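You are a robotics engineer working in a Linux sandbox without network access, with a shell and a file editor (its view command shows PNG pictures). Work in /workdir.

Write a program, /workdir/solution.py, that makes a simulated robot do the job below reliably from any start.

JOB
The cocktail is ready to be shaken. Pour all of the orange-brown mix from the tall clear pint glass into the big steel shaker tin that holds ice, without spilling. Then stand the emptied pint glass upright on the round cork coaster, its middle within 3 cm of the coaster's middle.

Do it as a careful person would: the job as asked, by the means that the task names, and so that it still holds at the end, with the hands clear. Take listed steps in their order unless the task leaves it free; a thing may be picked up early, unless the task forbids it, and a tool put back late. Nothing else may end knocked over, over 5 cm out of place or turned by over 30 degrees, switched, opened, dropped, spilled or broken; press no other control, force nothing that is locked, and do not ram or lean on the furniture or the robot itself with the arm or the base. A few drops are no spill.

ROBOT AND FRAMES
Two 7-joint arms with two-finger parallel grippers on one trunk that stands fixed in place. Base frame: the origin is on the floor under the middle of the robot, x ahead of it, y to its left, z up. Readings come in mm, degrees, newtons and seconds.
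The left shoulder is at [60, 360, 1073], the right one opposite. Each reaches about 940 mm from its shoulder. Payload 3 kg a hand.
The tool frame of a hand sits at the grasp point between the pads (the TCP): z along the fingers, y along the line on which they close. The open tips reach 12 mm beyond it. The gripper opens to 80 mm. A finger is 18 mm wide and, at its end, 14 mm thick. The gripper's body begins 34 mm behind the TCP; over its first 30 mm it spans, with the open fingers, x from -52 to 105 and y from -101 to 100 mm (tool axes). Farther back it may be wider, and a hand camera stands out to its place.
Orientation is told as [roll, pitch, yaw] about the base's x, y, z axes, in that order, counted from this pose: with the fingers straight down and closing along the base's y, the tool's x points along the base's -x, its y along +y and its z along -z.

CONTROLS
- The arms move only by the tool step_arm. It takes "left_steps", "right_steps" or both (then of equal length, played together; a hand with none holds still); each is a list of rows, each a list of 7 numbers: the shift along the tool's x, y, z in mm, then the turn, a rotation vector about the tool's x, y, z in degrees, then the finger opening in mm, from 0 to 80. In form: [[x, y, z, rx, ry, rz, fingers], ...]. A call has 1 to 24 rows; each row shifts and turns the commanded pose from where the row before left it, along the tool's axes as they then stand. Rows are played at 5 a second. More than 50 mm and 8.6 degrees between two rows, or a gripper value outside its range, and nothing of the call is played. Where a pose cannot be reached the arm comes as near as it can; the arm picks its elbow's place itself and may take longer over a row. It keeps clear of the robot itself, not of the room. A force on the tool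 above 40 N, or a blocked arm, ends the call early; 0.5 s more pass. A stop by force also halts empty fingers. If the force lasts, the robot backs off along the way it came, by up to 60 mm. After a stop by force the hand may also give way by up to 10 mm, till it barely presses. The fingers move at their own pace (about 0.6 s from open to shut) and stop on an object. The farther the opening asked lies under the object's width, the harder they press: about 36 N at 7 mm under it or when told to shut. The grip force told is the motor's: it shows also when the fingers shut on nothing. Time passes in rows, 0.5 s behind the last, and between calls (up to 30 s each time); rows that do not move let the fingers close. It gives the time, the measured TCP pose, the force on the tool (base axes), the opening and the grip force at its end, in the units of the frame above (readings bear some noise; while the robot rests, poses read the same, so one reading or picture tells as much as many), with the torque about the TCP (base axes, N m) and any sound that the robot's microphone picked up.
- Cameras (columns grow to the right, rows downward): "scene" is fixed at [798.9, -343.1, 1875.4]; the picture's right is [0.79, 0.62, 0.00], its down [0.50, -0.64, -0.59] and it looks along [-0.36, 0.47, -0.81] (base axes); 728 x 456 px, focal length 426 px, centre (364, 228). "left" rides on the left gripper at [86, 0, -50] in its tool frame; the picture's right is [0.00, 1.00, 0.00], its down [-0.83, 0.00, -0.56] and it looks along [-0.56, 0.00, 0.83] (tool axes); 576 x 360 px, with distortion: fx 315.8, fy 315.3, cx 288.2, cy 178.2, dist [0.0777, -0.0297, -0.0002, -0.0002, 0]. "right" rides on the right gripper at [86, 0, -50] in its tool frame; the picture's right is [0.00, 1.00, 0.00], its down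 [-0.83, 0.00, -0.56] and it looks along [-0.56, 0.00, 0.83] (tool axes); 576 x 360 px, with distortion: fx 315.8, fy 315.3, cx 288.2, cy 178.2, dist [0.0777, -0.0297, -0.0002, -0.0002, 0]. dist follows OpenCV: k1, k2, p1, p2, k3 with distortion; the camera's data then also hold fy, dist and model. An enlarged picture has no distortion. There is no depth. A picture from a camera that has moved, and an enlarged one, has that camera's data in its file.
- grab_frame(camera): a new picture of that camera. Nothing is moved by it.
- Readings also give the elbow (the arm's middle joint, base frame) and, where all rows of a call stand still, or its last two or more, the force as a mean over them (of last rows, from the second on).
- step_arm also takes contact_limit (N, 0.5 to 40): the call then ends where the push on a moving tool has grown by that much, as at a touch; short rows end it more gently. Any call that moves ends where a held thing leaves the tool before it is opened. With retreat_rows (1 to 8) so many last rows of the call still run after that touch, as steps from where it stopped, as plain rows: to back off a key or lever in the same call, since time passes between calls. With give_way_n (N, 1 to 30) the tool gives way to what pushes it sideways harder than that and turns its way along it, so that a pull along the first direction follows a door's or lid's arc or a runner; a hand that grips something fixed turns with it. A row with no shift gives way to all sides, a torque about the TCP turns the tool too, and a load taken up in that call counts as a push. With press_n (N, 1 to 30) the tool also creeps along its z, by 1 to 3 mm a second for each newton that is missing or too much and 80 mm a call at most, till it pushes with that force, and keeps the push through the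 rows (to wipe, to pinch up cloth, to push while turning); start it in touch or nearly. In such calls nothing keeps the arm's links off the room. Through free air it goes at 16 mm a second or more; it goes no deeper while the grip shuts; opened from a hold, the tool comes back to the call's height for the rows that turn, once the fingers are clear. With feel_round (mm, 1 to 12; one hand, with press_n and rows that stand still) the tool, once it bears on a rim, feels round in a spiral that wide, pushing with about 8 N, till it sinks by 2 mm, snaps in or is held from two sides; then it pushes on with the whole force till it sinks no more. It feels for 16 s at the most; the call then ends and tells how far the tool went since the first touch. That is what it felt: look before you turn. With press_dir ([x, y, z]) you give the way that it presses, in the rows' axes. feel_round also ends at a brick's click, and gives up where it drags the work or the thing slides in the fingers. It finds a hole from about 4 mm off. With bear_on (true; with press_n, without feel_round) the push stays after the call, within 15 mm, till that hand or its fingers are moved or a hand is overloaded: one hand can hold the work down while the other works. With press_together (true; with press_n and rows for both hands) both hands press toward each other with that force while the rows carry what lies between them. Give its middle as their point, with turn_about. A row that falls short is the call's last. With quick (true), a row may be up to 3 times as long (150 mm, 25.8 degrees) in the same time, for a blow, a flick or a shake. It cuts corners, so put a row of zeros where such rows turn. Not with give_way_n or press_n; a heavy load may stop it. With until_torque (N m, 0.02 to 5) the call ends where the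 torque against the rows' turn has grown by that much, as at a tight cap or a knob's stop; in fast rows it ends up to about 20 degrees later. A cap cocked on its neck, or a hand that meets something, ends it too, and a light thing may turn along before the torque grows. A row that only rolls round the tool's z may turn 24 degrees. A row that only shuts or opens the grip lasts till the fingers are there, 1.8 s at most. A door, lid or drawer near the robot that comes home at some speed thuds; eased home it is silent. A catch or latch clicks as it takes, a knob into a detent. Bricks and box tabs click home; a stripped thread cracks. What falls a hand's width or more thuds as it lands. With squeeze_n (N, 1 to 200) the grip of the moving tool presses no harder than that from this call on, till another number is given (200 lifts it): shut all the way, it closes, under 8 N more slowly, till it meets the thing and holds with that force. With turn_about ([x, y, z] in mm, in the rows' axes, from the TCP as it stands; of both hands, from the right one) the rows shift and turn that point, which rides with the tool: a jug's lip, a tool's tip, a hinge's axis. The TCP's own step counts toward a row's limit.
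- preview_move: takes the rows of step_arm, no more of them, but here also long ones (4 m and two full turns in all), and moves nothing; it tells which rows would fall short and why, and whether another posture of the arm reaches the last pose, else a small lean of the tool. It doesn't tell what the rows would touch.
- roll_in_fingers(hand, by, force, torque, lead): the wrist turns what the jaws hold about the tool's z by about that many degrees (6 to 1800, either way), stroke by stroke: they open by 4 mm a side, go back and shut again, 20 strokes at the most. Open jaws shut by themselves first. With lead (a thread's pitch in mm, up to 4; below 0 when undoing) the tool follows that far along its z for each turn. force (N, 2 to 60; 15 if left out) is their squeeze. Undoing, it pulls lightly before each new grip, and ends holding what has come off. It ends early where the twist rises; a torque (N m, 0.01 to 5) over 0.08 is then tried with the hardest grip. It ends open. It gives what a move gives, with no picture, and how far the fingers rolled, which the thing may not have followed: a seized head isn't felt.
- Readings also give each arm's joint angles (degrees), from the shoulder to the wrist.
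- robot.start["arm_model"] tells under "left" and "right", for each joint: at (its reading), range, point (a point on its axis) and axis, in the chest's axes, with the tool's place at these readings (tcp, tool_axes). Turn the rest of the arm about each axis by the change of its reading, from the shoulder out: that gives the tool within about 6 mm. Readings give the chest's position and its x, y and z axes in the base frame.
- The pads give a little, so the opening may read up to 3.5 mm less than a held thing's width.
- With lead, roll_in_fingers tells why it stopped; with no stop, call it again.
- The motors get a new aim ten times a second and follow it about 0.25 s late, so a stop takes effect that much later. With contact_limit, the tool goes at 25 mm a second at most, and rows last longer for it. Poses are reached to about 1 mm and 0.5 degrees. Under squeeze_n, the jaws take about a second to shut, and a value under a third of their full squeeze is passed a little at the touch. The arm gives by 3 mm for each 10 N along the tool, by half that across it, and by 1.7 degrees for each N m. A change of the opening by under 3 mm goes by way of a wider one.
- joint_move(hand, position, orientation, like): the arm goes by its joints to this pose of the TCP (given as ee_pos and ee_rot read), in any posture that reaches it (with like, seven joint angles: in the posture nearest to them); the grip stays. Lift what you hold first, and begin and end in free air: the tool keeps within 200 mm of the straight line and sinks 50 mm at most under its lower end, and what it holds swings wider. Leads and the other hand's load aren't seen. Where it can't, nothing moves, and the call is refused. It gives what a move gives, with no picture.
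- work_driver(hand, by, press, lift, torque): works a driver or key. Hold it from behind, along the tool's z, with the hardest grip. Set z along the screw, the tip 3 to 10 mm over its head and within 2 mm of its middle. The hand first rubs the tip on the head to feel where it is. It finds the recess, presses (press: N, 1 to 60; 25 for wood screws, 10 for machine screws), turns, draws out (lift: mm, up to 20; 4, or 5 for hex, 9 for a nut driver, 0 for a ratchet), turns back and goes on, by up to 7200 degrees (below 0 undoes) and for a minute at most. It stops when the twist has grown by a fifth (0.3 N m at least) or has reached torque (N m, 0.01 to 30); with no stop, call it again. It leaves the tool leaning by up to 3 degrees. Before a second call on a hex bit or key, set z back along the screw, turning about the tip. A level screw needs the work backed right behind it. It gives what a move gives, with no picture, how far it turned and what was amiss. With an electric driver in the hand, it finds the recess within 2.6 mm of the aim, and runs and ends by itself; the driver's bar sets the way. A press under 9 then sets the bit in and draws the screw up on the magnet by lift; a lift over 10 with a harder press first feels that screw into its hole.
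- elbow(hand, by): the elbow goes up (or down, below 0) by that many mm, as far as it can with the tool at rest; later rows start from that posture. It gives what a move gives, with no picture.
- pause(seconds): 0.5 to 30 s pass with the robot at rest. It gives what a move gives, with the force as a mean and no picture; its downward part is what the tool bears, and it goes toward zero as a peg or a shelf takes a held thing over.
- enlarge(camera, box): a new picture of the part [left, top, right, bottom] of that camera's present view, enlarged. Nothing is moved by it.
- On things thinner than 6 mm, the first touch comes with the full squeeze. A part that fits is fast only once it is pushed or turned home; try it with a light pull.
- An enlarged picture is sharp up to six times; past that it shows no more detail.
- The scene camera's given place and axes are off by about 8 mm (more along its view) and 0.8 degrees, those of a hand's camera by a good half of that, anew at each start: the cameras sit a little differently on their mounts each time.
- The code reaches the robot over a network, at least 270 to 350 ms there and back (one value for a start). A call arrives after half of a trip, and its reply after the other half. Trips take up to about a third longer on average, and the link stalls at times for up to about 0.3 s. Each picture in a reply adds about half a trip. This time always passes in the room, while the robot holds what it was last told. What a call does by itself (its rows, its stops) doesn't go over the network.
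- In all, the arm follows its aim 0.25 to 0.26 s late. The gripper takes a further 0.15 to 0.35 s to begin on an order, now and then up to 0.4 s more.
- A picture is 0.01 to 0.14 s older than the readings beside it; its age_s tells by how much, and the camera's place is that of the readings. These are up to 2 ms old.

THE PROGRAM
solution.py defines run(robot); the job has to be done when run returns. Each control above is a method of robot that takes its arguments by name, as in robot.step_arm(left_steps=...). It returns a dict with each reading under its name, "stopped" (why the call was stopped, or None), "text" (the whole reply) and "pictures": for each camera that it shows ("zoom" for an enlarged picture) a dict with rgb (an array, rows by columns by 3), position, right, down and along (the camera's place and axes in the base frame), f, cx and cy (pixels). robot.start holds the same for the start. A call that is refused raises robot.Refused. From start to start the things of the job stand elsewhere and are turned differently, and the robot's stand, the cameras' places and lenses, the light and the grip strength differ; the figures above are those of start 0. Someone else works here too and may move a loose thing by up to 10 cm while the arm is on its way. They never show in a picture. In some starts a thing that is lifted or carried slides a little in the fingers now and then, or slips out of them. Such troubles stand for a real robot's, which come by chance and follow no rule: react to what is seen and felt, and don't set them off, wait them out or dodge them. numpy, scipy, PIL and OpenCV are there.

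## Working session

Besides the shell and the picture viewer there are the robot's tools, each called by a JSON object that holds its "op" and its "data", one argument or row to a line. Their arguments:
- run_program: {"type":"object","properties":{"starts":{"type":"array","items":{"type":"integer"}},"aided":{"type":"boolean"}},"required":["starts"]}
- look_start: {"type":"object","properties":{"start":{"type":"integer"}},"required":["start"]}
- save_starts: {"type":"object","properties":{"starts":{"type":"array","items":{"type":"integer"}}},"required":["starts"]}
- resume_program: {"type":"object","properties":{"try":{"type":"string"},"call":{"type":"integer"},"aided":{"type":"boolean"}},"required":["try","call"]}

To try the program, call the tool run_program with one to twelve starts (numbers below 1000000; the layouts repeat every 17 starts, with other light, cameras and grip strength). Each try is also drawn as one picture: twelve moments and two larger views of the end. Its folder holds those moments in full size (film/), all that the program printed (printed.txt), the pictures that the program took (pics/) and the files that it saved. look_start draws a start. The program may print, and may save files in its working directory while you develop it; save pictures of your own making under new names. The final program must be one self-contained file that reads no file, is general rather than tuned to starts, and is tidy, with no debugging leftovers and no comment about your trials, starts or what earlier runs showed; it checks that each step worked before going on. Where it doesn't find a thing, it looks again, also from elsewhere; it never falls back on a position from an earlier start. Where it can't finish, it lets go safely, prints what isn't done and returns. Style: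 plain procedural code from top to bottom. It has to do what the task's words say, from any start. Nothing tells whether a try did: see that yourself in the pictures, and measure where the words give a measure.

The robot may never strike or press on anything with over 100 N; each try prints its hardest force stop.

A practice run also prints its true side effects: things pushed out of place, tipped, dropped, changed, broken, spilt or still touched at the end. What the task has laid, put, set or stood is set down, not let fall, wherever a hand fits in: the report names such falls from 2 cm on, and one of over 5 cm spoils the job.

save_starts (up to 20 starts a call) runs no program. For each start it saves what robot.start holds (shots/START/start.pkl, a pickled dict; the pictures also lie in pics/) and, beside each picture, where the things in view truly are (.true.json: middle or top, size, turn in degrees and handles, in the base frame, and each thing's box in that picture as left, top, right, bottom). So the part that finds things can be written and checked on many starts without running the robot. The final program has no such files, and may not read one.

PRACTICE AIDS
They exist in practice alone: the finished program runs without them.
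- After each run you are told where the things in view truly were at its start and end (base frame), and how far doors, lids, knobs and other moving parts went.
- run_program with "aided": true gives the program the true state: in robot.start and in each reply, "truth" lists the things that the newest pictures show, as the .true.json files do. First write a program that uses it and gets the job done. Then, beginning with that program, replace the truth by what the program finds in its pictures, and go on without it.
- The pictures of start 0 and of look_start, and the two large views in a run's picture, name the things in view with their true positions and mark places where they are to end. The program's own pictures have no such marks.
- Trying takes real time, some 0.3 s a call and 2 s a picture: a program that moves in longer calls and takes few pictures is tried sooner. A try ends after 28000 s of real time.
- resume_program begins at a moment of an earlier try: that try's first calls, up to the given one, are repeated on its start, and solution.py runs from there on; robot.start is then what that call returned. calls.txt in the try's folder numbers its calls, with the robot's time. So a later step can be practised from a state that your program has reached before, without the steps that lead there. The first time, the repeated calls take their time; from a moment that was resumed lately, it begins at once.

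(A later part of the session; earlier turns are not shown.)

```bash
cd /workdir; sed -n 640,924p solution.py
```

```text
def watch_from(robot, job, stand):
    if not is_at(job, camera_pose(*stand), "left"):
        follow(robot, job, [camera_pose(*stand)], OPEN, hand="left")


def look_for(robot, job, name, hand):
    """Find a thing anew, from more lookouts if need be; tell whether it stands where it stood.

    A sighting settles it once it agrees with the thing's last place or with another sighting.
    Failing that, the clearest one gives the place to try next.
    """
    places, scores, agreed = [job[name]], [0.0], False
    for side, stand in [(hand, WATCH)] + [("left", stand) for stand in [WATCH] * (hand != "left") + LOOKOUTS]:
        watch_from(robot, job, stand)
        place, score = find(name, [look(robot, job, side)], job[name], 130, job["full"])
        if score > LIKELY:
            agreed = apart(places, place).min() < SAME_PLACE
            places.append(place)
            scores.append(score)
        if agreed:
            break
    watch_from(robot, job, WATCH)
    if len(places) == 1:
        raise RuntimeError("the %s is not to be seen" % name)
    job[name] = places[-1 if agreed else np.argmax(scores)]
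    return apart(places[0], job[name]) < SAME_PLACE


def step_aside(robot, job):
    """Draw the raised right hand in to the hub, where it hides little from the lookouts."""
    place, rot = job["right"]
    hub = np.r_[job["arm"]["points"][0][:2] + HUB, place[2]]
    swing = 70 if rot[:, 2] @ level(bearing(job["arm"], place) + 90) > 0 else 290
    travel(robot, job, way_to(job["arm"], job["right"], (hub, facing(bearing(job["arm"], hub) + swing))))


# ---------------------------------------------------------------- handling the glass

def sag(job):
    """How far the glass has slid down since it was gripped, told by its taper."""
    return (job["now"]["right_finger_gap"] - job["gap"]) * GLASS_HEIGHT / (2 * (GLASS_RIM - GLASS_FOOT))


def carry_height(job):
    return CARRY_HEIGHT + (max(sag(job), 0) if job["held"] else 0)


def holds_glass(job):
    """Whether the glass is in the fingers; once it has left them, it is to be sought below them."""
    if job["held"] and job["now"]["right_finger_gap"] < 2 * GLASS_FOOT:
        job["held"], job["glass"] = False, np.r_[job["right"][0][:2], job["counter"]]
    return job["held"]


def rise(robot, job):
    """Take the hand up to carrying height. An empty one opens and first draws back from the glass."""
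    place, rot = job["right"]
    if not holds_glass(job):
        set_fingers(robot, job, OPEN)
        ahead = np.cross(UP, rot[:, 1])
        to_go = np.clip(LOW[0] + GRIP_AHEAD - (job["glass"] - place) @ ahead, 0, LOW[0])
        if place[2] < job["counter"] + GLASS_HEIGHT + 20:
            place = place - ahead * to_go
            move(robot, job, [(place, rot)], OPEN, 5)
    height = max(place[2], job["counter"] + GRIP_HEIGHT + carry_height(job))
    move(robot, job, [(np.r_[place[:2], height], rot)], SHUT if job["held"] else OPEN, 25)


def close_in(robot, job, heading, blocked):
    """Bring the open fingers round the glass, looking at each stop; tell whether all was as planned."""
    if not look_for(robot, job, "glass", "right"):
        return False
    if not follow(robot, job, [grip_pose(job["glass"], heading, *HOVER)], OPEN, contact_limit=6):
        blocked.append(heading)
        return False
    rim, score = fit_rim(look(robot, job, "right"), job["glass"] + UP * GLASS_HEIGHT, SAME_PLACE)
    if score < 2 * LIKELY:
        return False
    job["glass"] = rim - UP * GLASS_HEIGHT
    near, low, under, grip = way_in(job["glass"], heading)[2:]
    if not follow(robot, job, [near, low], OPEN, contact_limit=6):
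        blocked.append(heading)
        return False
    if job["full"]:
        points = patch(job["glass"], 90, 2.0)
        place, score = peak(points, mix_score([look(robot, job, "right")], points, 2.0))
        if score < LIKELY or apart(place, job["glass"]) > 1.5 * SAME_PLACE:
            return False
    return follow(robot, job, [under, grip], OPEN, 6, contact_limit=6)


def lift(robot, job, heading, slide):
    """Shut the fingers and lift the glass to carrying height; tell whether it slid less than allowed."""
    set_fingers(robot, job, SHUT)
    job["gap"], job["rim_ahead"] = job["now"]["right_finger_gap"], GRIP_AHEAD
    job["held"] = job["gap"] > GRIP_WIDTH - 4
    for height, step in ((20, 8), (CARRY_HEIGHT, 25)):
        if not (job["held"] and follow(robot, job, [grip_pose(job["glass"], heading, 0, height)], SHUT, step)
                and holds_glass(job) and abs(sag(job)) < slide):
            return False
    return True


def set_down(robot, job, foot, heading):
    """Lower the held glass till it stands and open the fingers; tell whether it came to stand.

    A glass that has slid up farther than the hand can sink goes the last bit as the fingers open.
    """
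    above = grip_pose(foot, heading, 0, 28 + sag(job))
    if job["right"][0][2] > above[0][2] and not follow(robot, job, [above], SHUT, contact_limit=6):
        return False
    follow(robot, job, [grip_pose(foot, heading, *LOWEST)], SHUT, 4, contact_limit=3)
    touch = job["right"][0][2] - foot[2] - GRIP_HEIGHT
    if abs(touch - sag(job)) > 18:
        return False
    job["right"], job["glass"], job["held"] = grip_pose(foot, heading, 0, touch), foot, False
    set_fingers(robot, job, OPEN)
    # Lower down the glass is narrower, which gives the fingers room to leave it.
    move(robot, job, [grip_pose(foot, heading, 0, min(touch, UNDER[1]))], OPEN, 5)
    return True


def take_glass(robot, job):
    """Grip the glass and lift it; where it slides on the way up, put it back and grip it anew."""
    blocked = []
    for slide in (10, 10, 15, 20, 30, 30):
        heading = approach(robot, job, job["glass"], blocked)
        if close_in(robot, job, heading, blocked) and lift(robot, job, heading, slide):
            return
        if holds_glass(job) and not set_down(robot, job, job["glass"], heading) and holds_glass(job):
            break
        rise(robot, job)
    raise RuntimeError("the glass could not be taken")


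def coaster_below(robot, job):
    """Whether the hand's camera, looking through the held glass, shows the coaster still in its place."""
    place, score = find("coaster", [look(robot, job, "right")], job["coaster"], 130, False)
    return score > LIKELY / 2 and apart(place, job["coaster"]) < SAME_PLACE


def stand_glass(robot, job):
    """Stand the glass on the coaster and see that it stands there; if it is off, set it right."""
    blocked, just_seen = [], False
    for _ in range(TRIES):
        if not job["held"]:
            take_glass(robot, job)
        foot = job["coaster"] + UP * COASTER_HEIGHT
        heading = approach(robot, job, foot, blocked)
        near = grip_pose(foot, heading, NEAR[0], NEAR[1] + max(sag(job), 0))
        if not follow(robot, job, [near], SHUT, contact_limit=6):
            blocked.append(heading)
        elif just_seen or coaster_below(robot, job):
            set_down(robot, job, foot, heading)
        rise(robot, job)
        if job["held"]:
            step_aside(robot, job)
            just_seen = look_for(robot, job, "coaster", "left")
            continue
        move(robot, job, [grip_pose(job["glass"], heading, *HIGH)], OPEN)
        look_for(robot, job, "glass", "right")
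        look_for(robot, job, "coaster", "right")
        if apart(job["glass"], job["coaster"]) < 20:
            return
        if apart(job["glass"], job["coaster"]) > COASTER_RADIUS:
            job["glass"] = np.r_[job["glass"][:2], job["counter"]]
    raise RuntimeError("the glass did not come to stand on the coaster")


# ---------------------------------------------------------------- pouring

def pour_pose(job, aim, tilt):
    """The tool's pose that brings the glass's lip over the tin as the glass tilts to the left.

    An aim is the tin's place and the hand's heading.
    """
    tin, heading = aim
    ahead, left = level(heading), level(heading + 90)
    short = np.interp(tilt, [0, 30, 62], [100, 65, 20])
    over = np.interp(tilt, [0, 45, 75, 100, 105, 135], [70, 50, 24, 16, 16, 28]) + max(sag(job), 0) / 2
    lip = tin + UP * (TIN_HEIGHT + over) - left * short - ahead * 4
    to_lip = ahead * job["rim_ahead"] + left * GLASS_RIM + UP * (GLASS_HEIGHT - GRIP_HEIGHT - sag(job))
    roll = turn(-ahead, tilt)
    return lip - roll @ to_lip, roll @ facing(heading)


def carry_to_tin(robot, job):
    """Bring the glass upright beside the tin, at a heading from which the hand can pour; give the heading."""
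    for swing in POUR_SWINGS:
        heading = bearing(job["arm"], job["tin"]) + swing
        stops = [pour_pose(job, (job["tin"], heading), tilt) for tilt in np.linspace(0, EMPTIED, 6)]
        above = np.r_[stops[0][0][:2], job["counter"] + GRIP_HEIGHT + carry_height(job)], stops[0][1]
        way = way_to(job["arm"], job["right"], above)
        if reachable(robot, job, way, stops):
            travel(robot, job, way)
            if reachable(robot, job, [above], stops):
                return heading
    raise RuntimeError("the hand cannot pour where the tin stands")


def tilt_through(robot, job, aim, tilts, step=25.0):
    return holds_glass(job) and follow(robot, job, [pour_pose(job, aim, tilt) for tilt in tilts], SHUT, step)


def tilt_back(robot, job, aim, goal):
    """Right the glass from its present tilt to a smaller one."""
    across = job["right"][1][:, 1]
    tilt = np.degrees(np.arctan2(across @ UP, across @ level(aim[1] - 90)))
    return tilt_through(robot, job, aim, [*np.arange(tilt - 3, goal, -6), goal])


def look_into_glass(robot, job):
    """Measure where the poised glass's rim is in the hand; tell whether the glass shows mix."""
    place, rot = tool_pose(job["now"])
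    axes = rot @ facing(0).T
    foot = np.array([GRIP_AHEAD, 0, -GRIP_HEIGHT - sag(job)])
    guess = place + axes @ (foot + UP * GLASS_HEIGHT)
    view = look_closely(robot, job, guess)
    rim, score = fit_rim(view, guess, 30, axes)
    if score > 2 * LIKELY:
        job["rim_ahead"] = (rim - place) @ axes[:, 0]
    bottom = place + patch(foot + UP * 20, 22, 2.0) @ axes.T
    return mix_colour(flat_view(view, bottom)[0]).mean() > 0.25


def pour_once(robot, job, aim):
    """Poise the glass, line it up with the tin and tip it out; tell whether it is empty then."""
    if not tilt_through(robot, job, aim, TILT_IN):
        return False
    look_into_glass(robot, job)
    if not (tilt_through(robot, job, aim, [POISED], 5) and look_for(robot, job, "tin", "left")
            and tilt_through(robot, job, aim, TILT_OVER)):
        return False
    job["now"] = robot.pause(seconds=2)
    return tilt_back(robot, job, aim, POISED) and not look_into_glass(robot, job)


def pour(robot, job):
    """Empty the glass into the tin, and end with it upright at carrying height."""
    for _ in range(TRIES):
        heading = carry_to_tin(robot, job)
        if look_for(robot, job, "tin", "left"):
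            aim = job["tin"], heading
            try:
                job["full"] = not pour_once(robot, job, aim)
            finally:
                tilt_back(robot, job, aim, 0)
            rise(robot, job)
        if not job["held"]:
            raise RuntimeError("the glass slipped out of the fingers")
        if not job["full"]:
            return
    raise RuntimeError("the glass could not be emptied")


# ---------------------------------------------------------------- the job

def let_go(robot, job):
    """Stand a held glass back where it was taken from, and leave the hand open and clear."""
    rise(robot, job)
    if job["held"]:
        set_down(robot, job, job["glass"], approach(robot, job, job["glass"], []))
        rise(robot, job)
    if job["held"]:
        raise RuntimeError("the glass found no footing")


def run(robot):
    job = {"now": robot.start, "arm": arm_model(robot.start), "held": False, "full": True,
           "right": tool_pose(robot.start), "left": tool_pose(robot.start, "left")}
    try:
        survey(robot, job)
        take_glass(robot, job)
        pour(robot, job)
        stand_glass(robot, job)
        print("The mix is in the tin and the glass stands on the coaster.")
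    except (RuntimeError, robot.Refused) as trouble:
        print("Not done: %sstanding the glass on the coaster (%s)." % ("pouring the mix, " * job["full"], trouble))
        try:
            if "glass" in job:
                let_go(robot, job)
        except (RuntimeError, robot.Refused) as trouble:
            print("Not done: letting go (%s)." % trouble)
```

{"op": "run_program", "data": {
  "starts": [4000,4001,4002,4003,4004,4005,4006,4007,4008],
  "aided": false
}}

```text
start 4000: the program ran to its end; ended at 236 s after 107 calls; force stops 0; side effects: none; picture: runs/029_start4000/film.png
truly, at the start (base frame, mm): pint mixing glass middle [701.0, 15.0, 983.0], turned -95.0 degrees; steel shaker tin middle [725.0, 215.0, 999.0], turned 90.0 degrees; coaster middle [733.0, -125.0, 913.0], turned 156.0 degrees; bottle cap middle [480.0, 428.0, 1163.0], turned 68.0 degrees; bottle cap middle [580.0, 478.0, 1206.0], turned 60.0 degrees
truly, at the end (base frame, mm): pint mixing glass middle [732.0, -122.0, 989.0], turned -81.0 degrees; steel shaker tin middle [725.0, 215.0, 999.0], turned 90.0 degrees; coaster middle [733.0, -125.0, 913.0], turned 156.0 degrees; bottle cap middle [580.0, 478.0, 1206.0], turned 60.0 degrees; bottle cap middle [480.0, 428.0, 1163.0], turned 68.0 degrees; bottle cap middle [465.0, 538.0, 1136.0], turned 75.0 degrees; syrup shot glass middle [531.0, -211.0, 943.0], turned 62.0 degrees; coil cocktail strainer middle [651.0, -437.0, 917.0], turned -89.0 degrees; bottle cap middle [590.0, 600.0, 1116.0], turned 70.0 degrees; small rocks glass middle [484.0, -156.0, 949.0], turned 102.0 degrees; small rocks glass middle [488.0, -345.0, 949.0], turned 120.0 degrees; ice cube middle [707.0, 192.0, 1040.0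], turned -133.0 degrees; red bitter bottle middle [580.0, 478.0, 1061.0], turned 60.0 degrees; bottle cap middle [690.0, 515.0, 1061.0], turned 65.0 degrees; ice cube middle [739.0, 193.0, 1008.0], turned -48.0 degrees; tall dark rum bottle middle [480.0, 428.0, 1040.0], turned 68.0 degrees
The mix is in the tin and the glass stands on the coaster.

start 4001: the program ran to its end; ended at 180 s after 77 calls; force stops 0; side effects: none; picture: runs/029_start4001/film.png
truly, at the start (base frame, mm): pint mixing glass middle [447.0, 50.0, 983.0], turned -173.0 degrees; steel shaker tin middle [675.0, 215.0, 999.0], turned 90.0 degrees; coaster middle [612.0, -123.0, 913.0], turned -18.0 degrees; bottle cap middle [430.0, 428.0, 1163.0], turned 68.0 degrees; bottle cap middle [530.0, 478.0, 1206.0], turned 60.0 degrees; ice cube middle [667.0, 220.0, 1049.0], turned 173.0 degrees; bottle cap middle [415.0, 538.0, 1136.0], turned 75.0 degrees; steel jigger middle [412.0, 298.0, 971.0], turned 90.0 degrees; ice cube middle [701.0, 219.0, 1019.0], turned 52.0 degrees; ice cube middle [689.0, 193.0, 1008.0], turned -48.0 degrees
truly, at the end (base frame, mm): pint mixing glass middle [614.0, -125.0, 989.0], turned -50.0 degrees; steel shaker tin middle [675.0, 215.0, 999.0], turned 90.0 degrees; coaster middle [611.0, -122.0, 913.0], turned -17.0 degrees; bottle cap middle [530.0, 478.0, 1206.0], turned 60.0 degrees; bottle cap middle [430.0, 428.0, 1163.0], turned 68.0 degrees; syrup shot glass middle [481.0, -211.0, 943.0], turned 62.0 degrees; bottle cap middle [415.0, 538.0, 1136.0], turned 75.0 degrees; small rocks glass middle [434.0, -156.0, 949.0], turned 102.0 degrees; bottle cap middle [540.0, 600.0, 1116.0], turned 70.0 degrees; coil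 cocktail strainer middle [601.0, -437.0, 917.0], turned -89.0 degrees; small rocks glass middle [438.0, -345.0, 949.0], turned 120.0 degrees; ice cube middle [657.0, 192.0, 1040.0], turned -133.0 degrees; bottle cap middle [640.0, 515.0, 1061.0], turned 65.0 degrees; ice cube middle [689.0, 193.0, 1008.0], turned -48.0 degrees; red bitter bottle middle [530.0, 478.0, 1061.0], turned 60.0 degrees; ice cube middle [667.0, 220.0, 1049.0], turned 172.0 degrees
The mix is in the tin and the glass stands on the coaster.

start 4002: the program ran to its end; ended at 220 s after 87 calls; force stops 0; side effects: none; picture: runs/029_start4002/film.png
truly, at the start (base frame, mm): pint mixing glass middle [407.0, -36.0, 983.0], turned 44.0 degrees; steel shaker tin middle [675.0, 215.0, 999.0], turned 90.0 degrees; coaster middle [645.0, -204.0, 913.0], turned 166.0 degrees; bottle cap middle [430.0, 428.0, 1163.0], turned 68.0 degrees; bottle cap middle [530.0, 478.0, 1206.0], turned 60.0 degrees; ice cube middle [667.0, 219.0, 1049.0], turned 173.0 degrees; ice cube middle [647.0, 215.0, 1034.0], turned -155.0 degrees; ice cube middle [659.0, 240.0, 1034.0], turned 122.0 degrees; ice cube middle [681.0, 219.0, 1029.0], turned 40.0 degrees
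truly, at the end (base frame, mm): pint mixing glass middle [643.0, -203.0, 989.0], turned 33.0 degrees; steel shaker tin middle [675.0, 215.0, 999.0], turned 90.0 degrees; coaster middle [645.0, -205.0, 913.0], turned 166.0 degrees; bottle cap middle [530.0, 478.0, 1206.0], turned 60.0 degrees; bottle cap middle [430.0, 428.0, 1163.0], turned 68.0 degrees; syrup shot glass middle [481.0, -211.0, 943.0], turned 62.0 degrees; small rocks glass middle [434.0, -156.0, 949.0], turned 102.0 degrees; bottle cap middle [415.0, 538.0, 1136.0], turned 75.0 degrees; bottle cap middle [540.0, 600.0, 1116.0], turned 70.0 degrees; ice cube middle [657.0, 192.0, 1040.0], turned -133.0 degrees; ice cube middle [689.0, 193.0, 1008.0], turned -48.0 degrees; ice cube middle [667.0, 220.0, 1049.0], turned 171.0 degrees; ice cube middle [647.0, 215.0, 1034.0], turned -155.0 degrees; small rocks glass middle [438.0, -345.0, 949.0], turned 120.0 degrees; coil cocktail strainer middle [601.0, -437.0, 917.0], turned -89.0 degrees; ice cube middle [681.0, 219.0, 1029.0], turned 42.0 degrees
The mix is in the tin and the glass stands on the coaster.

start 4003: the program ran to its end; ended at 161 s after 67 calls; force stops 0; side effects: none; picture: runs/029_start4003/film.png
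truly, at the start (base frame, mm): pint mixing glass middle [522.0, -34.0, 983.0], turned -101.0 degrees; steel shaker tin middle [675.0, 215.0, 999.0], turned 90.0 degrees; coaster middle [599.0, -193.0, 913.0], turned -117.0 degrees; bottle cap middle [430.0, 428.0, 1163.0], turned 68.0 degrees
truly, at the end (base frame, mm): pint mixing glass middle [599.0, -190.0, 989.0], turned -160.0 degrees; steel shaker tin middle [675.0, 215.0, 999.0], turned 90.0 degrees; coaster middle [599.0, -194.0, 913.0], turned -117.0 degrees; bottle cap middle [530.0, 478.0, 1206.0], turned 60.0 degrees; syrup shot glass middle [481.0, -211.0, 943.0], turned 62.0 degrees; small rocks glass middle [434.0, -156.0, 949.0], turned 102.0 degrees; ice cube middle [657.0, 192.0, 1040.0], turned -133.0 degrees; ice cube middle [647.0, 215.0, 1034.0], turned -155.0 degrees; ice cube middle [667.0, 220.0, 1049.0], turned 171.0 degrees; ice cube middle [689.0, 193.0, 1008.0], turned -48.0 degrees; ice cube middle [681.0, 219.0, 1029.0], turned 42.0 degrees; small rocks glass middle [438.0, -345.0, 949.0], turned 120.0 degrees; ice cube middle [701.0, 219.0, 1019.0], turned 53.0 degrees; red bitter shot glass middle [505.0, 161.0, 943.0], turned 82.0 degrees; coil cocktail strainer middle [601.0, -437.0, 917.0], turned -89.0 degrees; red bitter bottle middle [530.0, 478.0, 1061.0], turned 60.0 degrees
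truly, parts that move: glass cabinet drawer slides from 0 (shut) to 475 (open) mm: 0 at the start, 0 to 0 on the way, 0 at the end; bar tool cabinet drawer slides from 0 (shut) to 475 (open) mm: 0 at the start, 0 to 0 on the way, 0 at the end
The mix is in the tin and the glass stands on the coaster.

start 4004: the program ran to its end; ended at 177 s after 77 calls; force stops 0; side effects: none; picture: runs/029_start4004/film.png
truly, at the start (base frame, mm): pint mixing glass middle [437.0, 42.0, 983.0], turned 34.0 degrees; steel shaker tin middle [675.0, 215.0, 999.0], turned 90.0 degrees; coaster middle [595.0, 26.0, 913.0], turned 34.0 degrees; bottle cap middle [530.0, 478.0, 1206.0], turned 60.0 degrees; bottle cap middle [430.0, 428.0, 1163.0], turned 68.0 degrees; ice cube middle [667.0, 219.0, 1049.0], turned 173.0 degrees; ice cube middle [647.0, 215.0, 1034.0], turned -155.0 degrees; ice cube middle [659.0, 240.0, 1034.0], turned 122.0 degrees; ice cube middle [657.0, 192.0, 1040.0], turned -134.0 degrees; bottle cap middle [415.0, 538.0, 1136.0], turned 75.0 degrees; ice cube middle [681.0, 219.0, 1029.0], turned 40.0 degrees; ice cube middle [701.0, 218.0, 1019.0], turned 52.0 degrees; ice cube middle [688.0, 239.0, 1009.0], turned 69.0 degrees; tall dark rum bottle middle [430.0, 428.0, 1040.0], turned 68.0 degrees; red bitter bottle middle [530.0, 478.0, 1061.0], turned 60.0 degrees; ice cube middle [689.0, 193.0, 1008.0], turned -48.0 degrees
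truly, at the end (base frame, mm): pint mixing glass middle [593.0, 24.0, 989.0], turned 174.0 degrees; steel shaker tin middle [675.0, 215.0, 999.0], turned 90.0 degrees; coaster middle [595.0, 26.0, 913.0], turned 34.0 degrees; bottle cap middle [530.0, 478.0, 1206.0], turned 60.0 degrees; ice cube middle [657.0, 192.0, 1040.0], turned -133.0 degrees; ice cube middle [667.0, 220.0, 1049.0], turned 171.0 degrees; bottle cap middle [430.0, 428.0, 1163.0], turned 68.0 degrees; ice cube middle [647.0, 215.0, 1034.0], turned -155.0 degrees; ice cube middle [689.0, 193.0, 1008.0], turned -48.0 degrees; ice cube middle [681.0, 219.0, 1029.0], turned 42.0 degrees; ice cube middle [701.0, 219.0, 1019.0], turned 53.0 degrees; ice cube middle [660.0, 241.0, 1034.0], turned 118.0 degrees; bottle cap middle [415.0, 538.0, 1136.0], turned 75.0 degrees; red bitter shot glass middle [505.0, 161.0, 943.0], turned 82.0 degrees; bottle cap middle [540.0, 600.0, 1116.0], turned 70.0 degrees; small rocks glass middle [434.0, -156.0, 949.0], turned 102.0 degrees
The mix is in the tin and the glass stands on the coaster.

start 4005: the program ran to its end; ended at 299 s after 131 calls; force stops 0; side effects: none; picture: runs/029_start4005/film.png
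truly, at the start (base frame, mm): pint mixing glass middle [607.0, 92.0, 983.0], turned -170.0 degrees; steel shaker tin middle [675.0, 215.0, 999.0], turned 90.0 degrees; coaster middle [572.0, -54.0, 913.0], turned -111.0 degrees; bottle cap middle [430.0, 428.0, 1163.0], turned 68.0 degrees; bottle cap middle [530.0, 478.0, 1206.0], turned 60.0 degrees; bottle cap middle [415.0, 538.0, 1136.0], turned 75.0 degrees; ice cube middle [667.0, 220.0, 1049.0], turned 173.0 degrees; ice cube middle [647.0, 215.0, 1034.0], turned -155.0 degrees; ice cube middle [657.0, 192.0, 1040.0], turned -134.0 degrees; ice cube middle [659.0, 241.0, 1034.0], turned 122.0 degrees; steel jigger middle [412.0, 298.0, 971.0], turned 90.0 degrees; ice cube middle [659.0, 193.0, 1018.0], turned -45.0 degrees; ice cube middle [681.0, 219.0, 1029.0], turned 40.0 degrees
truly, at the end (base frame, mm): pint mixing glass middle [574.0, -49.0, 989.0], turned 62.0 degrees; steel shaker tin middle [675.0, 215.0, 999.0], turned 90.0 degrees; coaster middle [572.0, -54.0, 913.0], turned -111.0 degrees; bottle cap middle [530.0, 478.0, 1206.0], turned 60.0 degrees; bottle cap middle [430.0, 428.0, 1163.0], turned 68.0 degrees; ice cube middle [657.0, 192.0, 1040.0], turned -133.0 degrees; small rocks glass middle [434.0, -156.0, 949.0], turned 102.0 degrees; ice cube middle [647.0, 215.0, 1034.0], turned -155.0 degrees; ice cube middle [659.0, 193.0, 1018.0], turned -45.0 degrees; red bitter shot glass middle [505.0, 161.0, 943.0], turned 82.0 degrees; ice cube middle [667.0, 220.0, 1049.0], turned 171.0 degrees; bottle cap middle [415.0, 538.0, 1136.0], turned 75.0 degrees; ice cube middle [689.0, 193.0, 1008.0], turned -48.0 degrees; ice cube middle [681.0, 219.0, 1029.0], turned 42.0 degrees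; syrup shot glass middle [481.0, -211.0, 943.0], turned 62.0 degrees; lime shot glass middle [466.0, 214.0, 943.0], turned 60.0 degrees
The mix is in the tin and the glass stands on the coaster.

start 4006: the program ran to its end; ended at 236 s after 97 calls; force stops 0; side effects: none; picture: runs/029_start4006/film.png
truly, at the start (base frame, mm): pint mixing glass middle [459.0, 52.0, 983.0], turned -13.0 degrees; steel shaker tin middle [725.0, 165.0, 999.0], turned 90.0 degrees; coaster middle [700.0, -144.0, 913.0], turned -119.0 degrees; bottle cap middle [480.0, 378.0, 1163.0], turned 68.0 degrees; bottle cap middle [580.0, 428.0, 1206.0], turned 60.0 degrees; bottle cap middle [465.0, 488.0, 1136.0], turned 75.0 degrees; tall dark rum bottle middle [480.0, 378.0, 1040.0], turned 68.0 degrees; steel jigger middle [462.0, 247.0, 971.0], turned 90.0 degrees; small rocks glass middle [484.0, -206.0, 949.0], turned 102.0 degrees
truly, at the end (base frame, mm): pint mixing glass middle [696.0, -147.0, 989.0], turned 91.0 degrees; steel shaker tin middle [725.0, 165.0, 999.0], turned 90.0 degrees; coaster middle [700.0, -144.0, 913.0], turned -119.0 degrees; bottle cap middle [580.0, 428.0, 1206.0], turned 60.0 degrees; bottle cap middle [480.0, 378.0, 1163.0], turned 68.0 degrees; bottle cap middle [465.0, 488.0, 1136.0], turned 75.0 degrees; syrup shot glass middle [531.0, -261.0, 943.0], turned 62.0 degrees; bottle cap middle [590.0, 550.0, 1116.0], turned 70.0 degrees; small rocks glass middle [484.0, -206.0, 949.0], turned 102.0 degrees; coil cocktail strainer middle [651.0, -487.0, 917.0], turned -89.0 degrees; ice cube middle [707.0, 142.0, 1040.0], turned -133.0 degrees; ice cube middle [739.0, 143.0, 1008.0], turned -48.0 degrees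; ice cube middle [717.0, 171.0, 1049.0], turned 173.0 degrees; ice cube middle [731.0, 169.0, 1029.0], turned 42.0 degrees; bottle cap middle [690.0, 465.0, 1061.0], turned 65.0 degrees; ice cube middle [751.0, 168.0, 1019.0], turned 53.0 degrees
The mix is in the tin and the glass stands on the coaster.

start 4007: the program ran to its end; ended at 206 s after 91 calls; force stops 0; side effects: none; picture: runs/029_start4007/film.png
truly, at the start (base frame, mm): pint mixing glass middle [632.0, 38.0, 983.0], turned -144.0 degrees; steel shaker tin middle [675.0, 215.0, 999.0], turned 90.0 degrees; coaster middle [602.0, -216.0, 913.0], turned -47.0 degrees; bottle cap middle [430.0, 428.0, 1163.0], turned 68.0 degrees; bottle cap middle [530.0, 478.0, 1206.0], turned 60.0 degrees; ice cube middle [667.0, 220.0, 1049.0], turned 173.0 degrees; ice cube middle [657.0, 192.0, 1040.0], turned -134.0 degrees; ice cube middle [647.0, 215.0, 1034.0], turned -155.0 degrees; ice cube middle [659.0, 241.0, 1034.0], turned 122.0 degrees; ice cube middle [681.0, 219.0, 1029.0], turned 40.0 degrees
truly, at the end (base frame, mm): pint mixing glass middle [600.0, -215.0, 989.0], turned 14.0 degrees; steel shaker tin middle [675.0, 215.0, 999.0], turned 90.0 degrees; coaster middle [603.0, -216.0, 913.0], turned -47.0 degrees; bottle cap middle [530.0, 478.0, 1206.0], turned 60.0 degrees; bottle cap middle [430.0, 428.0, 1163.0], turned 68.0 degrees; syrup shot glass middle [481.0, -211.0, 943.0], turned 62.0 degrees; small rocks glass middle [434.0, -156.0, 949.0], turned 102.0 degrees; bottle cap middle [415.0, 538.0, 1136.0], turned 75.0 degrees; bottle cap middle [540.0, 600.0, 1116.0], turned 70.0 degrees; small rocks glass middle [438.0, -345.0, 949.0], turned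 120.0 degrees; ice cube middle [657.0, 192.0, 1040.0], turned -133.0 degrees; coil cocktail strainer middle [601.0, -437.0, 917.0], turned -89.0 degrees; ice cube middle [647.0, 215.0, 1034.0], turned -155.0 degrees; ice cube middle [667.0, 220.0, 1049.0], turned 172.0 degrees; ice cube middle [689.0, 193.0, 1008.0], turned -48.0 degrees; ice cube middle [681.0, 219.0, 1029.0], turned 42.0 degrees
The mix is in the tin and the glass stands on the coaster.

start 4008: the program ran to its end; ended at 185 s after 76 calls; force stops 0; side effects: none; picture: runs/029_start4008/film.png
truly, at the start (base frame, mm): pint mixing glass middle [433.0, 33.0, 983.0], turned -75.0 degrees; steel shaker tin middle [725.0, 265.0, 999.0], turned 90.0 degrees; coaster middle [606.0, 47.0, 913.0], turned 38.0 degrees; bottle cap middle [480.0, 478.0, 1163.0], turned 68.0 degrees; bottle cap middle [580.0, 528.0, 1206.0], turned 60.0 degrees; bottle cap middle [465.0, 588.0, 1136.0], turned 75.0 degrees; ice cube middle [717.0, 269.0, 1049.0], turned 173.0 degrees; ice cube middle [709.0, 290.0, 1034.0], turned 122.0 degrees; tall dark rum bottle middle [480.0, 478.0, 1040.0], turned 68.0 degrees; ice cube middle [707.0, 242.0, 1040.0], turned -134.0 degrees; red bitter bottle middle [580.0, 528.0, 1061.0], turned 60.0 degrees; bottle cap middle [590.0, 650.0, 1116.0], turned 70.0 degrees; ice cube middle [731.0, 269.0, 1029.0], turned 40.0 degrees; steel jigger middle [462.0, 347.0, 971.0], turned 90.0 degrees; bottle cap middle [690.0, 565.0, 1061.0], turned 65.0 degrees; ice cube middle [738.0, 289.0, 1009.0], turned 69.0 degrees
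truly, at the end (base frame, mm): pint mixing glass middle [607.0, 48.0, 989.0], turned -85.0 degrees; steel shaker tin middle [725.0, 265.0, 999.0], turned 90.0 degrees; coaster middle [606.0, 47.0, 913.0], turned 37.0 degrees; bottle cap middle [580.0, 528.0, 1206.0], turned 60.0 degrees; bottle cap middle [480.0, 478.0, 1163.0], turned 68.0 degrees; ice cube middle [707.0, 242.0, 1040.0], turned -133.0 degrees; red bitter shot glass middle [555.0, 211.0, 943.0], turned 82.0 degrees; small rocks glass middle [484.0, -106.0, 949.0], turned 102.0 degrees; lime shot glass middle [516.0, 264.0, 943.0], turned 60.0 degrees; ice cube middle [739.0, 243.0, 1008.0], turned -48.0 degrees; bottle cap middle [465.0, 588.0, 1136.0], turned 75.0 degrees; syrup shot glass middle [531.0, -161.0, 943.0], turned 62.0 degrees; steel jigger middle [462.0, 347.0, 971.0], turned 90.0 degrees; bottle cap middle [590.0, 650.0, 1116.0], turned 70.0 degrees; red bitter bottle middle [580.0, 528.0, 1061.0], turned 60.0 degrees; bottle cap middle [690.0, 565.0, 1061.0], turned 65.0 degrees
truly, parts that move: glass cabinet drawer slides from 0 (shut) to 475 (open) mm: 0 at the start, 0 to 0 on the way, 0 at the end
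The mix is in the tin and the glass stands on the coaster.
```

{"op": "run_program", "data": {
  "starts": [4009,4010,4011,4012,4013,4014,4015,4016],
  "aided": false
}}

```text
start 4009: the program ran to its end; ended at 310 s after 136 calls; force stops 0; side effects: none; picture: runs/030_start4009/film.png
truly, at the start (base frame, mm): pint mixing glass middle [365.0, 46.0, 983.0], turned 4.0 degrees; steel shaker tin middle [625.0, 165.0, 999.0], turned 90.0 degrees; coaster middle [556.0, -186.0, 913.0], turned -30.0 degrees; bottle cap middle [385.0, 378.0, 1164.0], turned 81.0 degrees; bottle cap middle [480.0, 428.0, 1206.0], turned 60.0 degrees; bottle cap middle [365.0, 488.0, 1136.0], turned 75.0 degrees; ice cube middle [617.0, 169.0, 1049.0], turned 173.0 degrees; ice cube middle [607.0, 142.0, 1040.0], turned -134.0 degrees; ice cube middle [609.0, 190.0, 1034.0], turned 122.0 degrees; ice cube middle [631.0, 169.0, 1029.0], turned 40.0 degrees; tall dark rum bottle middle [385.0, 378.0, 1040.0], turned 76.0 degrees; red bitter bottle middle [480.0, 428.0, 1061.0], turned 60.0 degrees; ice cube middle [651.0, 168.0, 1019.0], turned 52.0 degrees; ice cube middle [638.0, 189.0, 1009.0], turned 69.0 degrees; steel jigger middle [362.0, 247.0, 971.0], turned 90.0 degrees; ice cube middle [639.0, 143.0, 1008.0], turned -48.0 degrees
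truly, at the end (base frame, mm): pint mixing glass middle [558.0, -184.0, 989.0], turned 20.0 degrees; steel shaker tin middle [625.0, 165.0, 999.0], turned 90.0 degrees; coaster middle [556.0, -186.0, 913.0], turned -30.0 degrees; bottle cap middle [480.0, 428.0, 1206.0], turned 60.0 degrees; bottle cap middle [385.0, 378.0, 1164.0], turned 81.0 degrees; syrup shot glass middle [431.0, -261.0, 943.0], turned 62.0 degrees; bottle cap middle [365.0, 488.0, 1136.0], turned 75.0 degrees; bottle cap middle [490.0, 550.0, 1116.0], turned 70.0 degrees; small rocks glass middle [384.0, -206.0, 949.0], turned 102.0 degrees; coil cocktail strainer middle [551.0, -487.0, 917.0], turned -89.0 degrees; small rocks glass middle [388.0, -395.0, 949.0], turned 120.0 degrees; ice cube middle [607.0, 142.0, 1040.0], turned -133.0 degrees; red bitter bottle middle [480.0, 428.0, 1061.0], turned 60.0 degrees; ice cube middle [639.0, 143.0, 1008.0], turned -48.0 degrees; ice cube middle [617.0, 170.0, 1049.0], turned 171.0 degrees; ice cube middle [597.0, 165.0, 1034.0], turned -155.0 degrees
The mix is in the tin and the glass stands on the coaster.

start 4010: the program ran to its end; ended at 203 s after 83 calls; force stops 0; side effects: none; picture: runs/030_start4010/film.png
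truly, at the start (base frame, mm): pint mixing glass middle [524.0, -33.0, 983.0], turned -88.0 degrees; steel shaker tin middle [725.0, 215.0, 999.0], turned 90.0 degrees; coaster middle [716.0, -143.0, 913.0], turned 33.0 degrees; bottle cap middle [480.0, 428.0, 1163.0], turned 68.0 degrees; bottle cap middle [580.0, 478.0, 1206.0], turned 60.0 degrees; bottle cap middle [465.0, 538.0, 1136.0], turned 75.0 degrees; steel jigger middle [462.0, 298.0, 971.0], turned 90.0 degrees; ice cube middle [717.0, 220.0, 1049.0], turned 173.0 degrees; ice cube middle [697.0, 215.0, 1034.0], turned -155.0 degrees; ice cube middle [707.0, 192.0, 1040.0], turned -134.0 degrees
truly, at the end (base frame, mm): pint mixing glass middle [717.0, -138.0, 989.0], turned -100.0 degrees; steel shaker tin middle [725.0, 215.0, 999.0], turned 90.0 degrees; coaster middle [716.0, -143.0, 913.0], turned 33.0 degrees; bottle cap middle [580.0, 478.0, 1206.0], turned 60.0 degrees; bottle cap middle [480.0, 428.0, 1163.0], turned 68.0 degrees; ice cube middle [707.0, 192.0, 1040.0], turned -133.0 degrees; bottle cap middle [465.0, 538.0, 1136.0], turned 75.0 degrees; syrup shot glass middle [531.0, -211.0, 943.0], turned 62.0 degrees; small rocks glass middle [484.0, -156.0, 949.0], turned 102.0 degrees; ice cube middle [717.0, 220.0, 1049.0], turned 171.0 degrees; ice cube middle [739.0, 193.0, 1008.0], turned -48.0 degrees; ice cube middle [731.0, 219.0, 1029.0], turned 42.0 degrees; ice cube middle [751.0, 219.0, 1019.0], turned 53.0 degrees; bottle cap middle [590.0, 600.0, 1116.0], turned 70.0 degrees; red bitter shot glass middle [555.0, 161.0, 943.0], turned 82.0 degrees; small rocks glass middle [488.0, -345.0, 949.0], turned 120.0 degrees
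The mix is in the tin and the glass stands on the coaster.

start 4011: the program ran to its end; ended at 264 s after 110 calls; force stops 0; side effects: none; picture: runs/030_start4011/film.png
truly, at the start (base frame, mm): pint mixing glass middle [528.0, 37.0, 983.0], turned -131.0 degrees; steel shaker tin middle [625.0, 215.0, 999.0], turned 90.0 degrees; coaster middle [609.0, -254.0, 913.0], turned -72.0 degrees; bottle cap middle [380.0, 428.0, 1163.0], turned 68.0 degrees; bottle cap middle [480.0, 478.0, 1206.0], turned 60.0 degrees; ice cube middle [617.0, 219.0, 1049.0], turned 173.0 degrees; ice cube middle [607.0, 192.0, 1040.0], turned -134.0 degrees; ice cube middle [609.0, 240.0, 1034.0], turned 122.0 degrees; ice cube middle [631.0, 219.0, 1029.0], turned 40.0 degrees; bottle cap middle [365.0, 538.0, 1136.0], turned 75.0 degrees; ice cube middle [651.0, 218.0, 1019.0], turned 52.0 degrees; ice cube middle [639.0, 193.0, 1008.0], turned -48.0 degrees; ice cube middle [638.0, 239.0, 1009.0], turned 69.0 degrees
truly, at the end (base frame, mm): pint mixing glass middle [611.0, -252.0, 989.0], turned -11.0 degrees; steel shaker tin middle [625.0, 215.0, 999.0], turned 90.0 degrees; coaster middle [609.0, -254.0, 913.0], turned -72.0 degrees; bottle cap middle [480.0, 478.0, 1206.0], turned 60.0 degrees; bottle cap middle [380.0, 428.0, 1163.0], turned 68.0 degrees; syrup shot glass middle [431.0, -211.0, 943.0], turned 62.0 degrees; bottle cap middle [365.0, 538.0, 1136.0], turned 75.0 degrees; bottle cap middle [490.0, 600.0, 1116.0], turned 70.0 degrees; small rocks glass middle [384.0, -156.0, 949.0], turned 102.0 degrees; coil cocktail strainer middle [551.0, -437.0, 917.0], turned -89.0 degrees; small rocks glass middle [388.0, -345.0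, 949.0], turned 120.0 degrees; ice cube middle [607.0, 192.0, 1040.0], turned -133.0 degrees; ice cube middle [639.0, 193.0, 1008.0], turned -48.0 degrees; red bitter bottle middle [480.0, 478.0, 1061.0], turned 60.0 degrees; ice cube middle [617.0, 219.0, 1049.0], turned 173.0 degrees; ice cube middle [597.0, 215.0, 1034.0], turned -155.0 degrees
The mix is in the tin and the glass stands on the coaster.

start 4012: the program ran to its end; ended at 209 s after 86 calls; force stops 0; side effects: none; picture: runs/030_start4012/film.png
truly, at the start (base frame, mm): pint mixing glass middle [449.0, -24.0, 983.0], turned 57.0 degrees; steel shaker tin middle [675.0, 215.0, 999.0], turned 90.0 degrees; coaster middle [637.0, -85.0, 913.0], turned 76.0 degrees; bottle cap middle [430.0, 428.0, 1163.0], turned 68.0 degrees; bottle cap middle [530.0, 478.0, 1206.0], turned 60.0 degrees
truly, at the end (base frame, mm): pint mixing glass middle [636.0, -86.0, 989.0], turned 28.0 degrees; steel shaker tin middle [675.0, 215.0, 999.0], turned 90.0 degrees; coaster middle [637.0, -85.0, 913.0], turned 76.0 degrees; bottle cap middle [530.0, 478.0, 1206.0], turned 60.0 degrees; ice cube middle [657.0, 192.0, 1040.0], turned -133.0 degrees; bottle cap middle [430.0, 428.0, 1163.0], turned 68.0 degrees; ice cube middle [647.0, 215.0, 1034.0], turned -155.0 degrees; ice cube middle [666.0, 222.0, 1048.0], turned 171.0 degrees; ice cube middle [689.0, 193.0, 1008.0], turned -48.0 degrees; small rocks glass middle [434.0, -156.0, 949.0], turned 102.0 degrees; ice cube middle [681.0, 219.0, 1029.0], turned 42.0 degrees; bottle cap middle [415.0, 538.0, 1136.0], turned 75.0 degrees; syrup shot glass middle [481.0, -211.0, 943.0], turned 62.0 degrees; ice cube middle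 [664.0, 243.0, 1035.0], turned 108.0 degrees; ice cube middle [701.0, 219.0, 1019.0], turned 53.0 degrees; red bitter shot glass middle [505.0, 161.0, 943.0], turned 82.0 degrees
The mix is in the tin and the glass stands on the coaster.

start 4013: the program ran to its end; ended at 175 s after 75 calls; force stops 0; side effects: none; picture: runs/030_start4013/film.png
truly, at the start (base frame, mm): pint mixing glass middle [470.0, -26.0, 983.0], turned -67.0 degrees; steel shaker tin middle [675.0, 215.0, 999.0], turned 90.0 degrees; coaster middle [588.0, -147.0, 913.0], turned -2.0 degrees; bottle cap middle [430.0, 428.0, 1163.0], turned 68.0 degrees; bottle cap middle [530.0, 478.0, 1206.0], turned 60.0 degrees; ice cube middle [667.0, 220.0, 1049.0], turned 173.0 degrees; ice cube middle [657.0, 192.0, 1040.0], turned -134.0 degrees; bottle cap middle [415.0, 538.0, 1136.0], turned 75.0 degrees; steel jigger middle [412.0, 298.0, 971.0], turned 90.0 degrees
truly, at the end (base frame, mm): pint mixing glass middle [588.0, -144.0, 989.0], turned 101.0 degrees; steel shaker tin middle [675.0, 215.0, 999.0], turned 90.0 degrees; coaster middle [588.0, -147.0, 913.0], turned -2.0 degrees; bottle cap middle [530.0, 478.0, 1206.0], turned 60.0 degrees; bottle cap middle [430.0, 428.0, 1163.0], turned 68.0 degrees; syrup shot glass middle [481.0, -211.0, 943.0], turned 62.0 degrees; bottle cap middle [415.0, 538.0, 1136.0], turned 75.0 degrees; small rocks glass middle [434.0, -156.0, 949.0], turned 102.0 degrees; coil cocktail strainer middle [601.0, -437.0, 917.0], turned -89.0 degrees; bottle cap middle [540.0, 600.0, 1116.0], turned 70.0 degrees; small rocks glass middle [438.0, -345.0, 949.0], turned 120.0 degrees; ice cube middle [657.0, 192.0,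 1040.0], turned -133.0 degrees; red bitter bottle middle [530.0, 478.0, 1061.0], turned 60.0 degrees; ice cube middle [689.0, 193.0, 1008.0], turned -48.0 degrees; ice cube middle [647.0, 215.0, 1034.0], turned -155.0 degrees; ice cube middle [666.0, 223.0, 1048.0], turned 172.0 degrees
The mix is in the tin and the glass stands on the coaster.

start 4014: the program ran to its end; ended at 200 s after 86 calls; force stops 0; side effects: none; picture: runs/030_start4014/film.png
truly, at the start (base frame, mm): pint mixing glass middle [441.0, -7.0, 983.0], turned -56.0 degrees; steel shaker tin middle [625.0, 215.0, 999.0], turned 90.0 degrees; coaster middle [562.0, -214.0, 913.0], turned -143.0 degrees; bottle cap middle [380.0, 428.0, 1163.0], turned 68.0 degrees; bottle cap middle [480.0, 478.0, 1206.0], turned 60.0 degrees; ice cube middle [617.0, 219.0, 1049.0], turned 173.0 degrees; ice cube middle [607.0, 192.0, 1040.0], turned -134.0 degrees; ice cube middle [609.0, 240.0, 1034.0], turned 122.0 degrees; ice cube middle [631.0, 219.0, 1029.0], turned 40.0 degrees; ice cube middle [651.0, 218.0, 1019.0], turned 52.0 degrees; ice cube middle [639.0, 193.0, 1008.0], turned -48.0 degrees; ice cube middle [638.0, 239.0, 1009.0], turned 69.0 degrees
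truly, at the end (base frame, mm): pint mixing glass middle [564.0, -215.0, 989.0], turned 22.0 degrees; steel shaker tin middle [625.0, 215.0, 999.0], turned 90.0 degrees; coaster middle [562.0, -214.0, 913.0], turned -143.0 degrees; bottle cap middle [480.0, 478.0, 1206.0], turned 60.0 degrees; bottle cap middle [380.0, 428.0, 1163.0], turned 68.0 degrees; syrup shot glass middle [431.0, -211.0, 943.0], turned 62.0 degrees; small rocks glass middle [384.0, -156.0, 949.0], turned 102.0 degrees; bottle cap middle [365.0, 538.0, 1136.0], turned 75.0 degrees; bottle cap middle [490.0, 600.0, 1116.0], turned 70.0 degrees; ice cube middle [607.0, 192.0, 1040.0], turned -133.0 degrees; coil cocktail strainer middle [551.0, -437.0, 917.0], turned -89.0 degrees; small rocks glass middle [388.0, -345.0, 949.0], turned 120.0 degrees; ice cube middle [639.0, 193.0, 1008.0], turned -48.0 degrees; ice cube middle [617.0, 220.0, 1049.0], turned 168.0 degrees; ice cube middle [597.0, 215.0, 1034.0], turned -155.0 degrees; bottle cap middle [590.0, 515.0, 1061.0], turned 65.0 degrees
The mix is in the tin and the glass stands on the coaster.

start 4015: the program ran to its end; ended at 267 s after 117 calls; force stops 0; side effects: none; picture: runs/030_start4015/film.png
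truly, at the start (base frame, mm): pint mixing glass middle [660.0, 104.0, 983.0], turned -63.0 degrees; steel shaker tin middle [675.0, 265.0, 999.0], turned 90.0 degrees; coaster middle [607.0, -216.0, 913.0], turned -109.0 degrees; bottle cap middle [430.0, 478.0, 1163.0], turned 68.0 degrees; bottle cap middle [530.0, 528.0, 1206.0], turned 60.0 degrees
truly, at the end (base frame, mm): pint mixing glass middle [611.0, -215.0, 989.0], turned 98.0 degrees; steel shaker tin middle [675.0, 265.0, 999.0], turned 90.0 degrees; coaster middle [606.0, -216.0, 913.0], turned -109.0 degrees; bottle cap middle [530.0, 528.0, 1206.0], turned 60.0 degrees; bottle cap middle [430.0, 478.0, 1163.0], turned 68.0 degrees; syrup shot glass middle [481.0, -161.0, 943.0], turned 62.0 degrees; small rocks glass middle [434.0, -106.0, 949.0], turned 102.0 degrees; coil cocktail strainer middle [601.0, -387.0, 917.0], turned -89.0 degrees; small rocks glass middle [438.0, -295.0, 949.0], turned 120.0 degrees; ice cube middle [657.0, 242.0, 1040.0], turned -133.0 degrees; ice cube middle [689.0, 243.0, 1008.0], turned -49.0 degrees; ice cube middle [647.0, 265.0, 1034.0], turned -155.0 degrees; ice cube middle [667.0, 270.0, 1049.0], turned 172.0 degrees
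The mix is in the tin and the glass stands on the coaster.

start 4016: the program ran to its end; ended at 218 s after 99 calls; force stops 0; side effects: none; picture: runs/030_start4016/film.png
truly, at the start (base frame, mm): pint mixing glass middle [399.0, 75.0, 983.0], turned -43.0 degrees; steel shaker tin middle [625.0, 265.0, 999.0], turned 90.0 degrees; coaster middle [639.0, -24.0, 913.0], turned 137.0 degrees; bottle cap middle [380.0, 478.0, 1163.0], turned 68.0 degrees; bottle cap middle [480.0, 528.0, 1206.0], turned 60.0 degrees; ice cube middle [617.0, 270.0, 1049.0], turned 173.0 degrees; ice cube middle [607.0, 242.0, 1040.0], turned -134.0 degrees; ice cube middle [597.0, 265.0, 1034.0], turned -155.0 degrees; ice cube middle [609.0, 291.0, 1034.0], turned 122.0 degrees; ice cube middle [631.0, 269.0, 1029.0], turned 40.0 degrees; small rocks glass middle [384.0, -106.0, 949.0], turned 102.0 degrees; ice cube middle [651.0, 269.0, 1019.0], turned 52.0 degrees; syrup shot glass middle [431.0, -161.0, 943.0], turned 62.0 degrees; ice cube middle [639.0, 243.0, 1008.0], turned -48.0 degrees; ice cube middle [638.0, 289.0, 1009.0], turned 69.0 degrees; steel jigger middle [362.0, 348.0, 971.0], turned 90.0 degrees
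truly, at the end (base frame, mm): pint mixing glass middle [642.0, -25.0, 989.0], turned -78.0 degrees; steel shaker tin middle [625.0, 265.0, 999.0], turned 90.0 degrees; coaster middle [639.0, -24.0, 913.0], turned 137.0 degrees; bottle cap middle [480.0, 528.0, 1206.0], turned 60.0 degrees; bottle cap middle [380.0, 478.0, 1163.0], turned 68.0 degrees; ice cube middle [607.0, 242.0, 1040.0], turned -133.0 degrees; syrup shot glass middle [431.0, -161.0, 943.0], turned 62.0 degrees; ice cube middle [639.0, 243.0, 1008.0], turned -48.0 degrees; ice cube middle [616.0, 271.0, 1049.0], turned 171.0 degrees; ice cube middle [597.0, 265.0, 1034.0], turned -155.0 degrees; ice cube middle [631.0, 269.0, 1029.0], turned 43.0 degrees; small rocks glass middle [384.0, -106.0, 949.0], turned 102.0 degrees; ice cube middle [651.0, 269.0, 1019.0], turned 53.0 degrees; coil cocktail strainer middle [551.0, -387.0, 917.0], turned -89.0 degrees; ice cube middle [612.0, 291.0, 1035.0], turned 106.0 degrees; ice cube middle [638.0, 289.0, 1009.0], turned 69.0 degrees
The mix is in the tin and the glass stands on the coaster.
```

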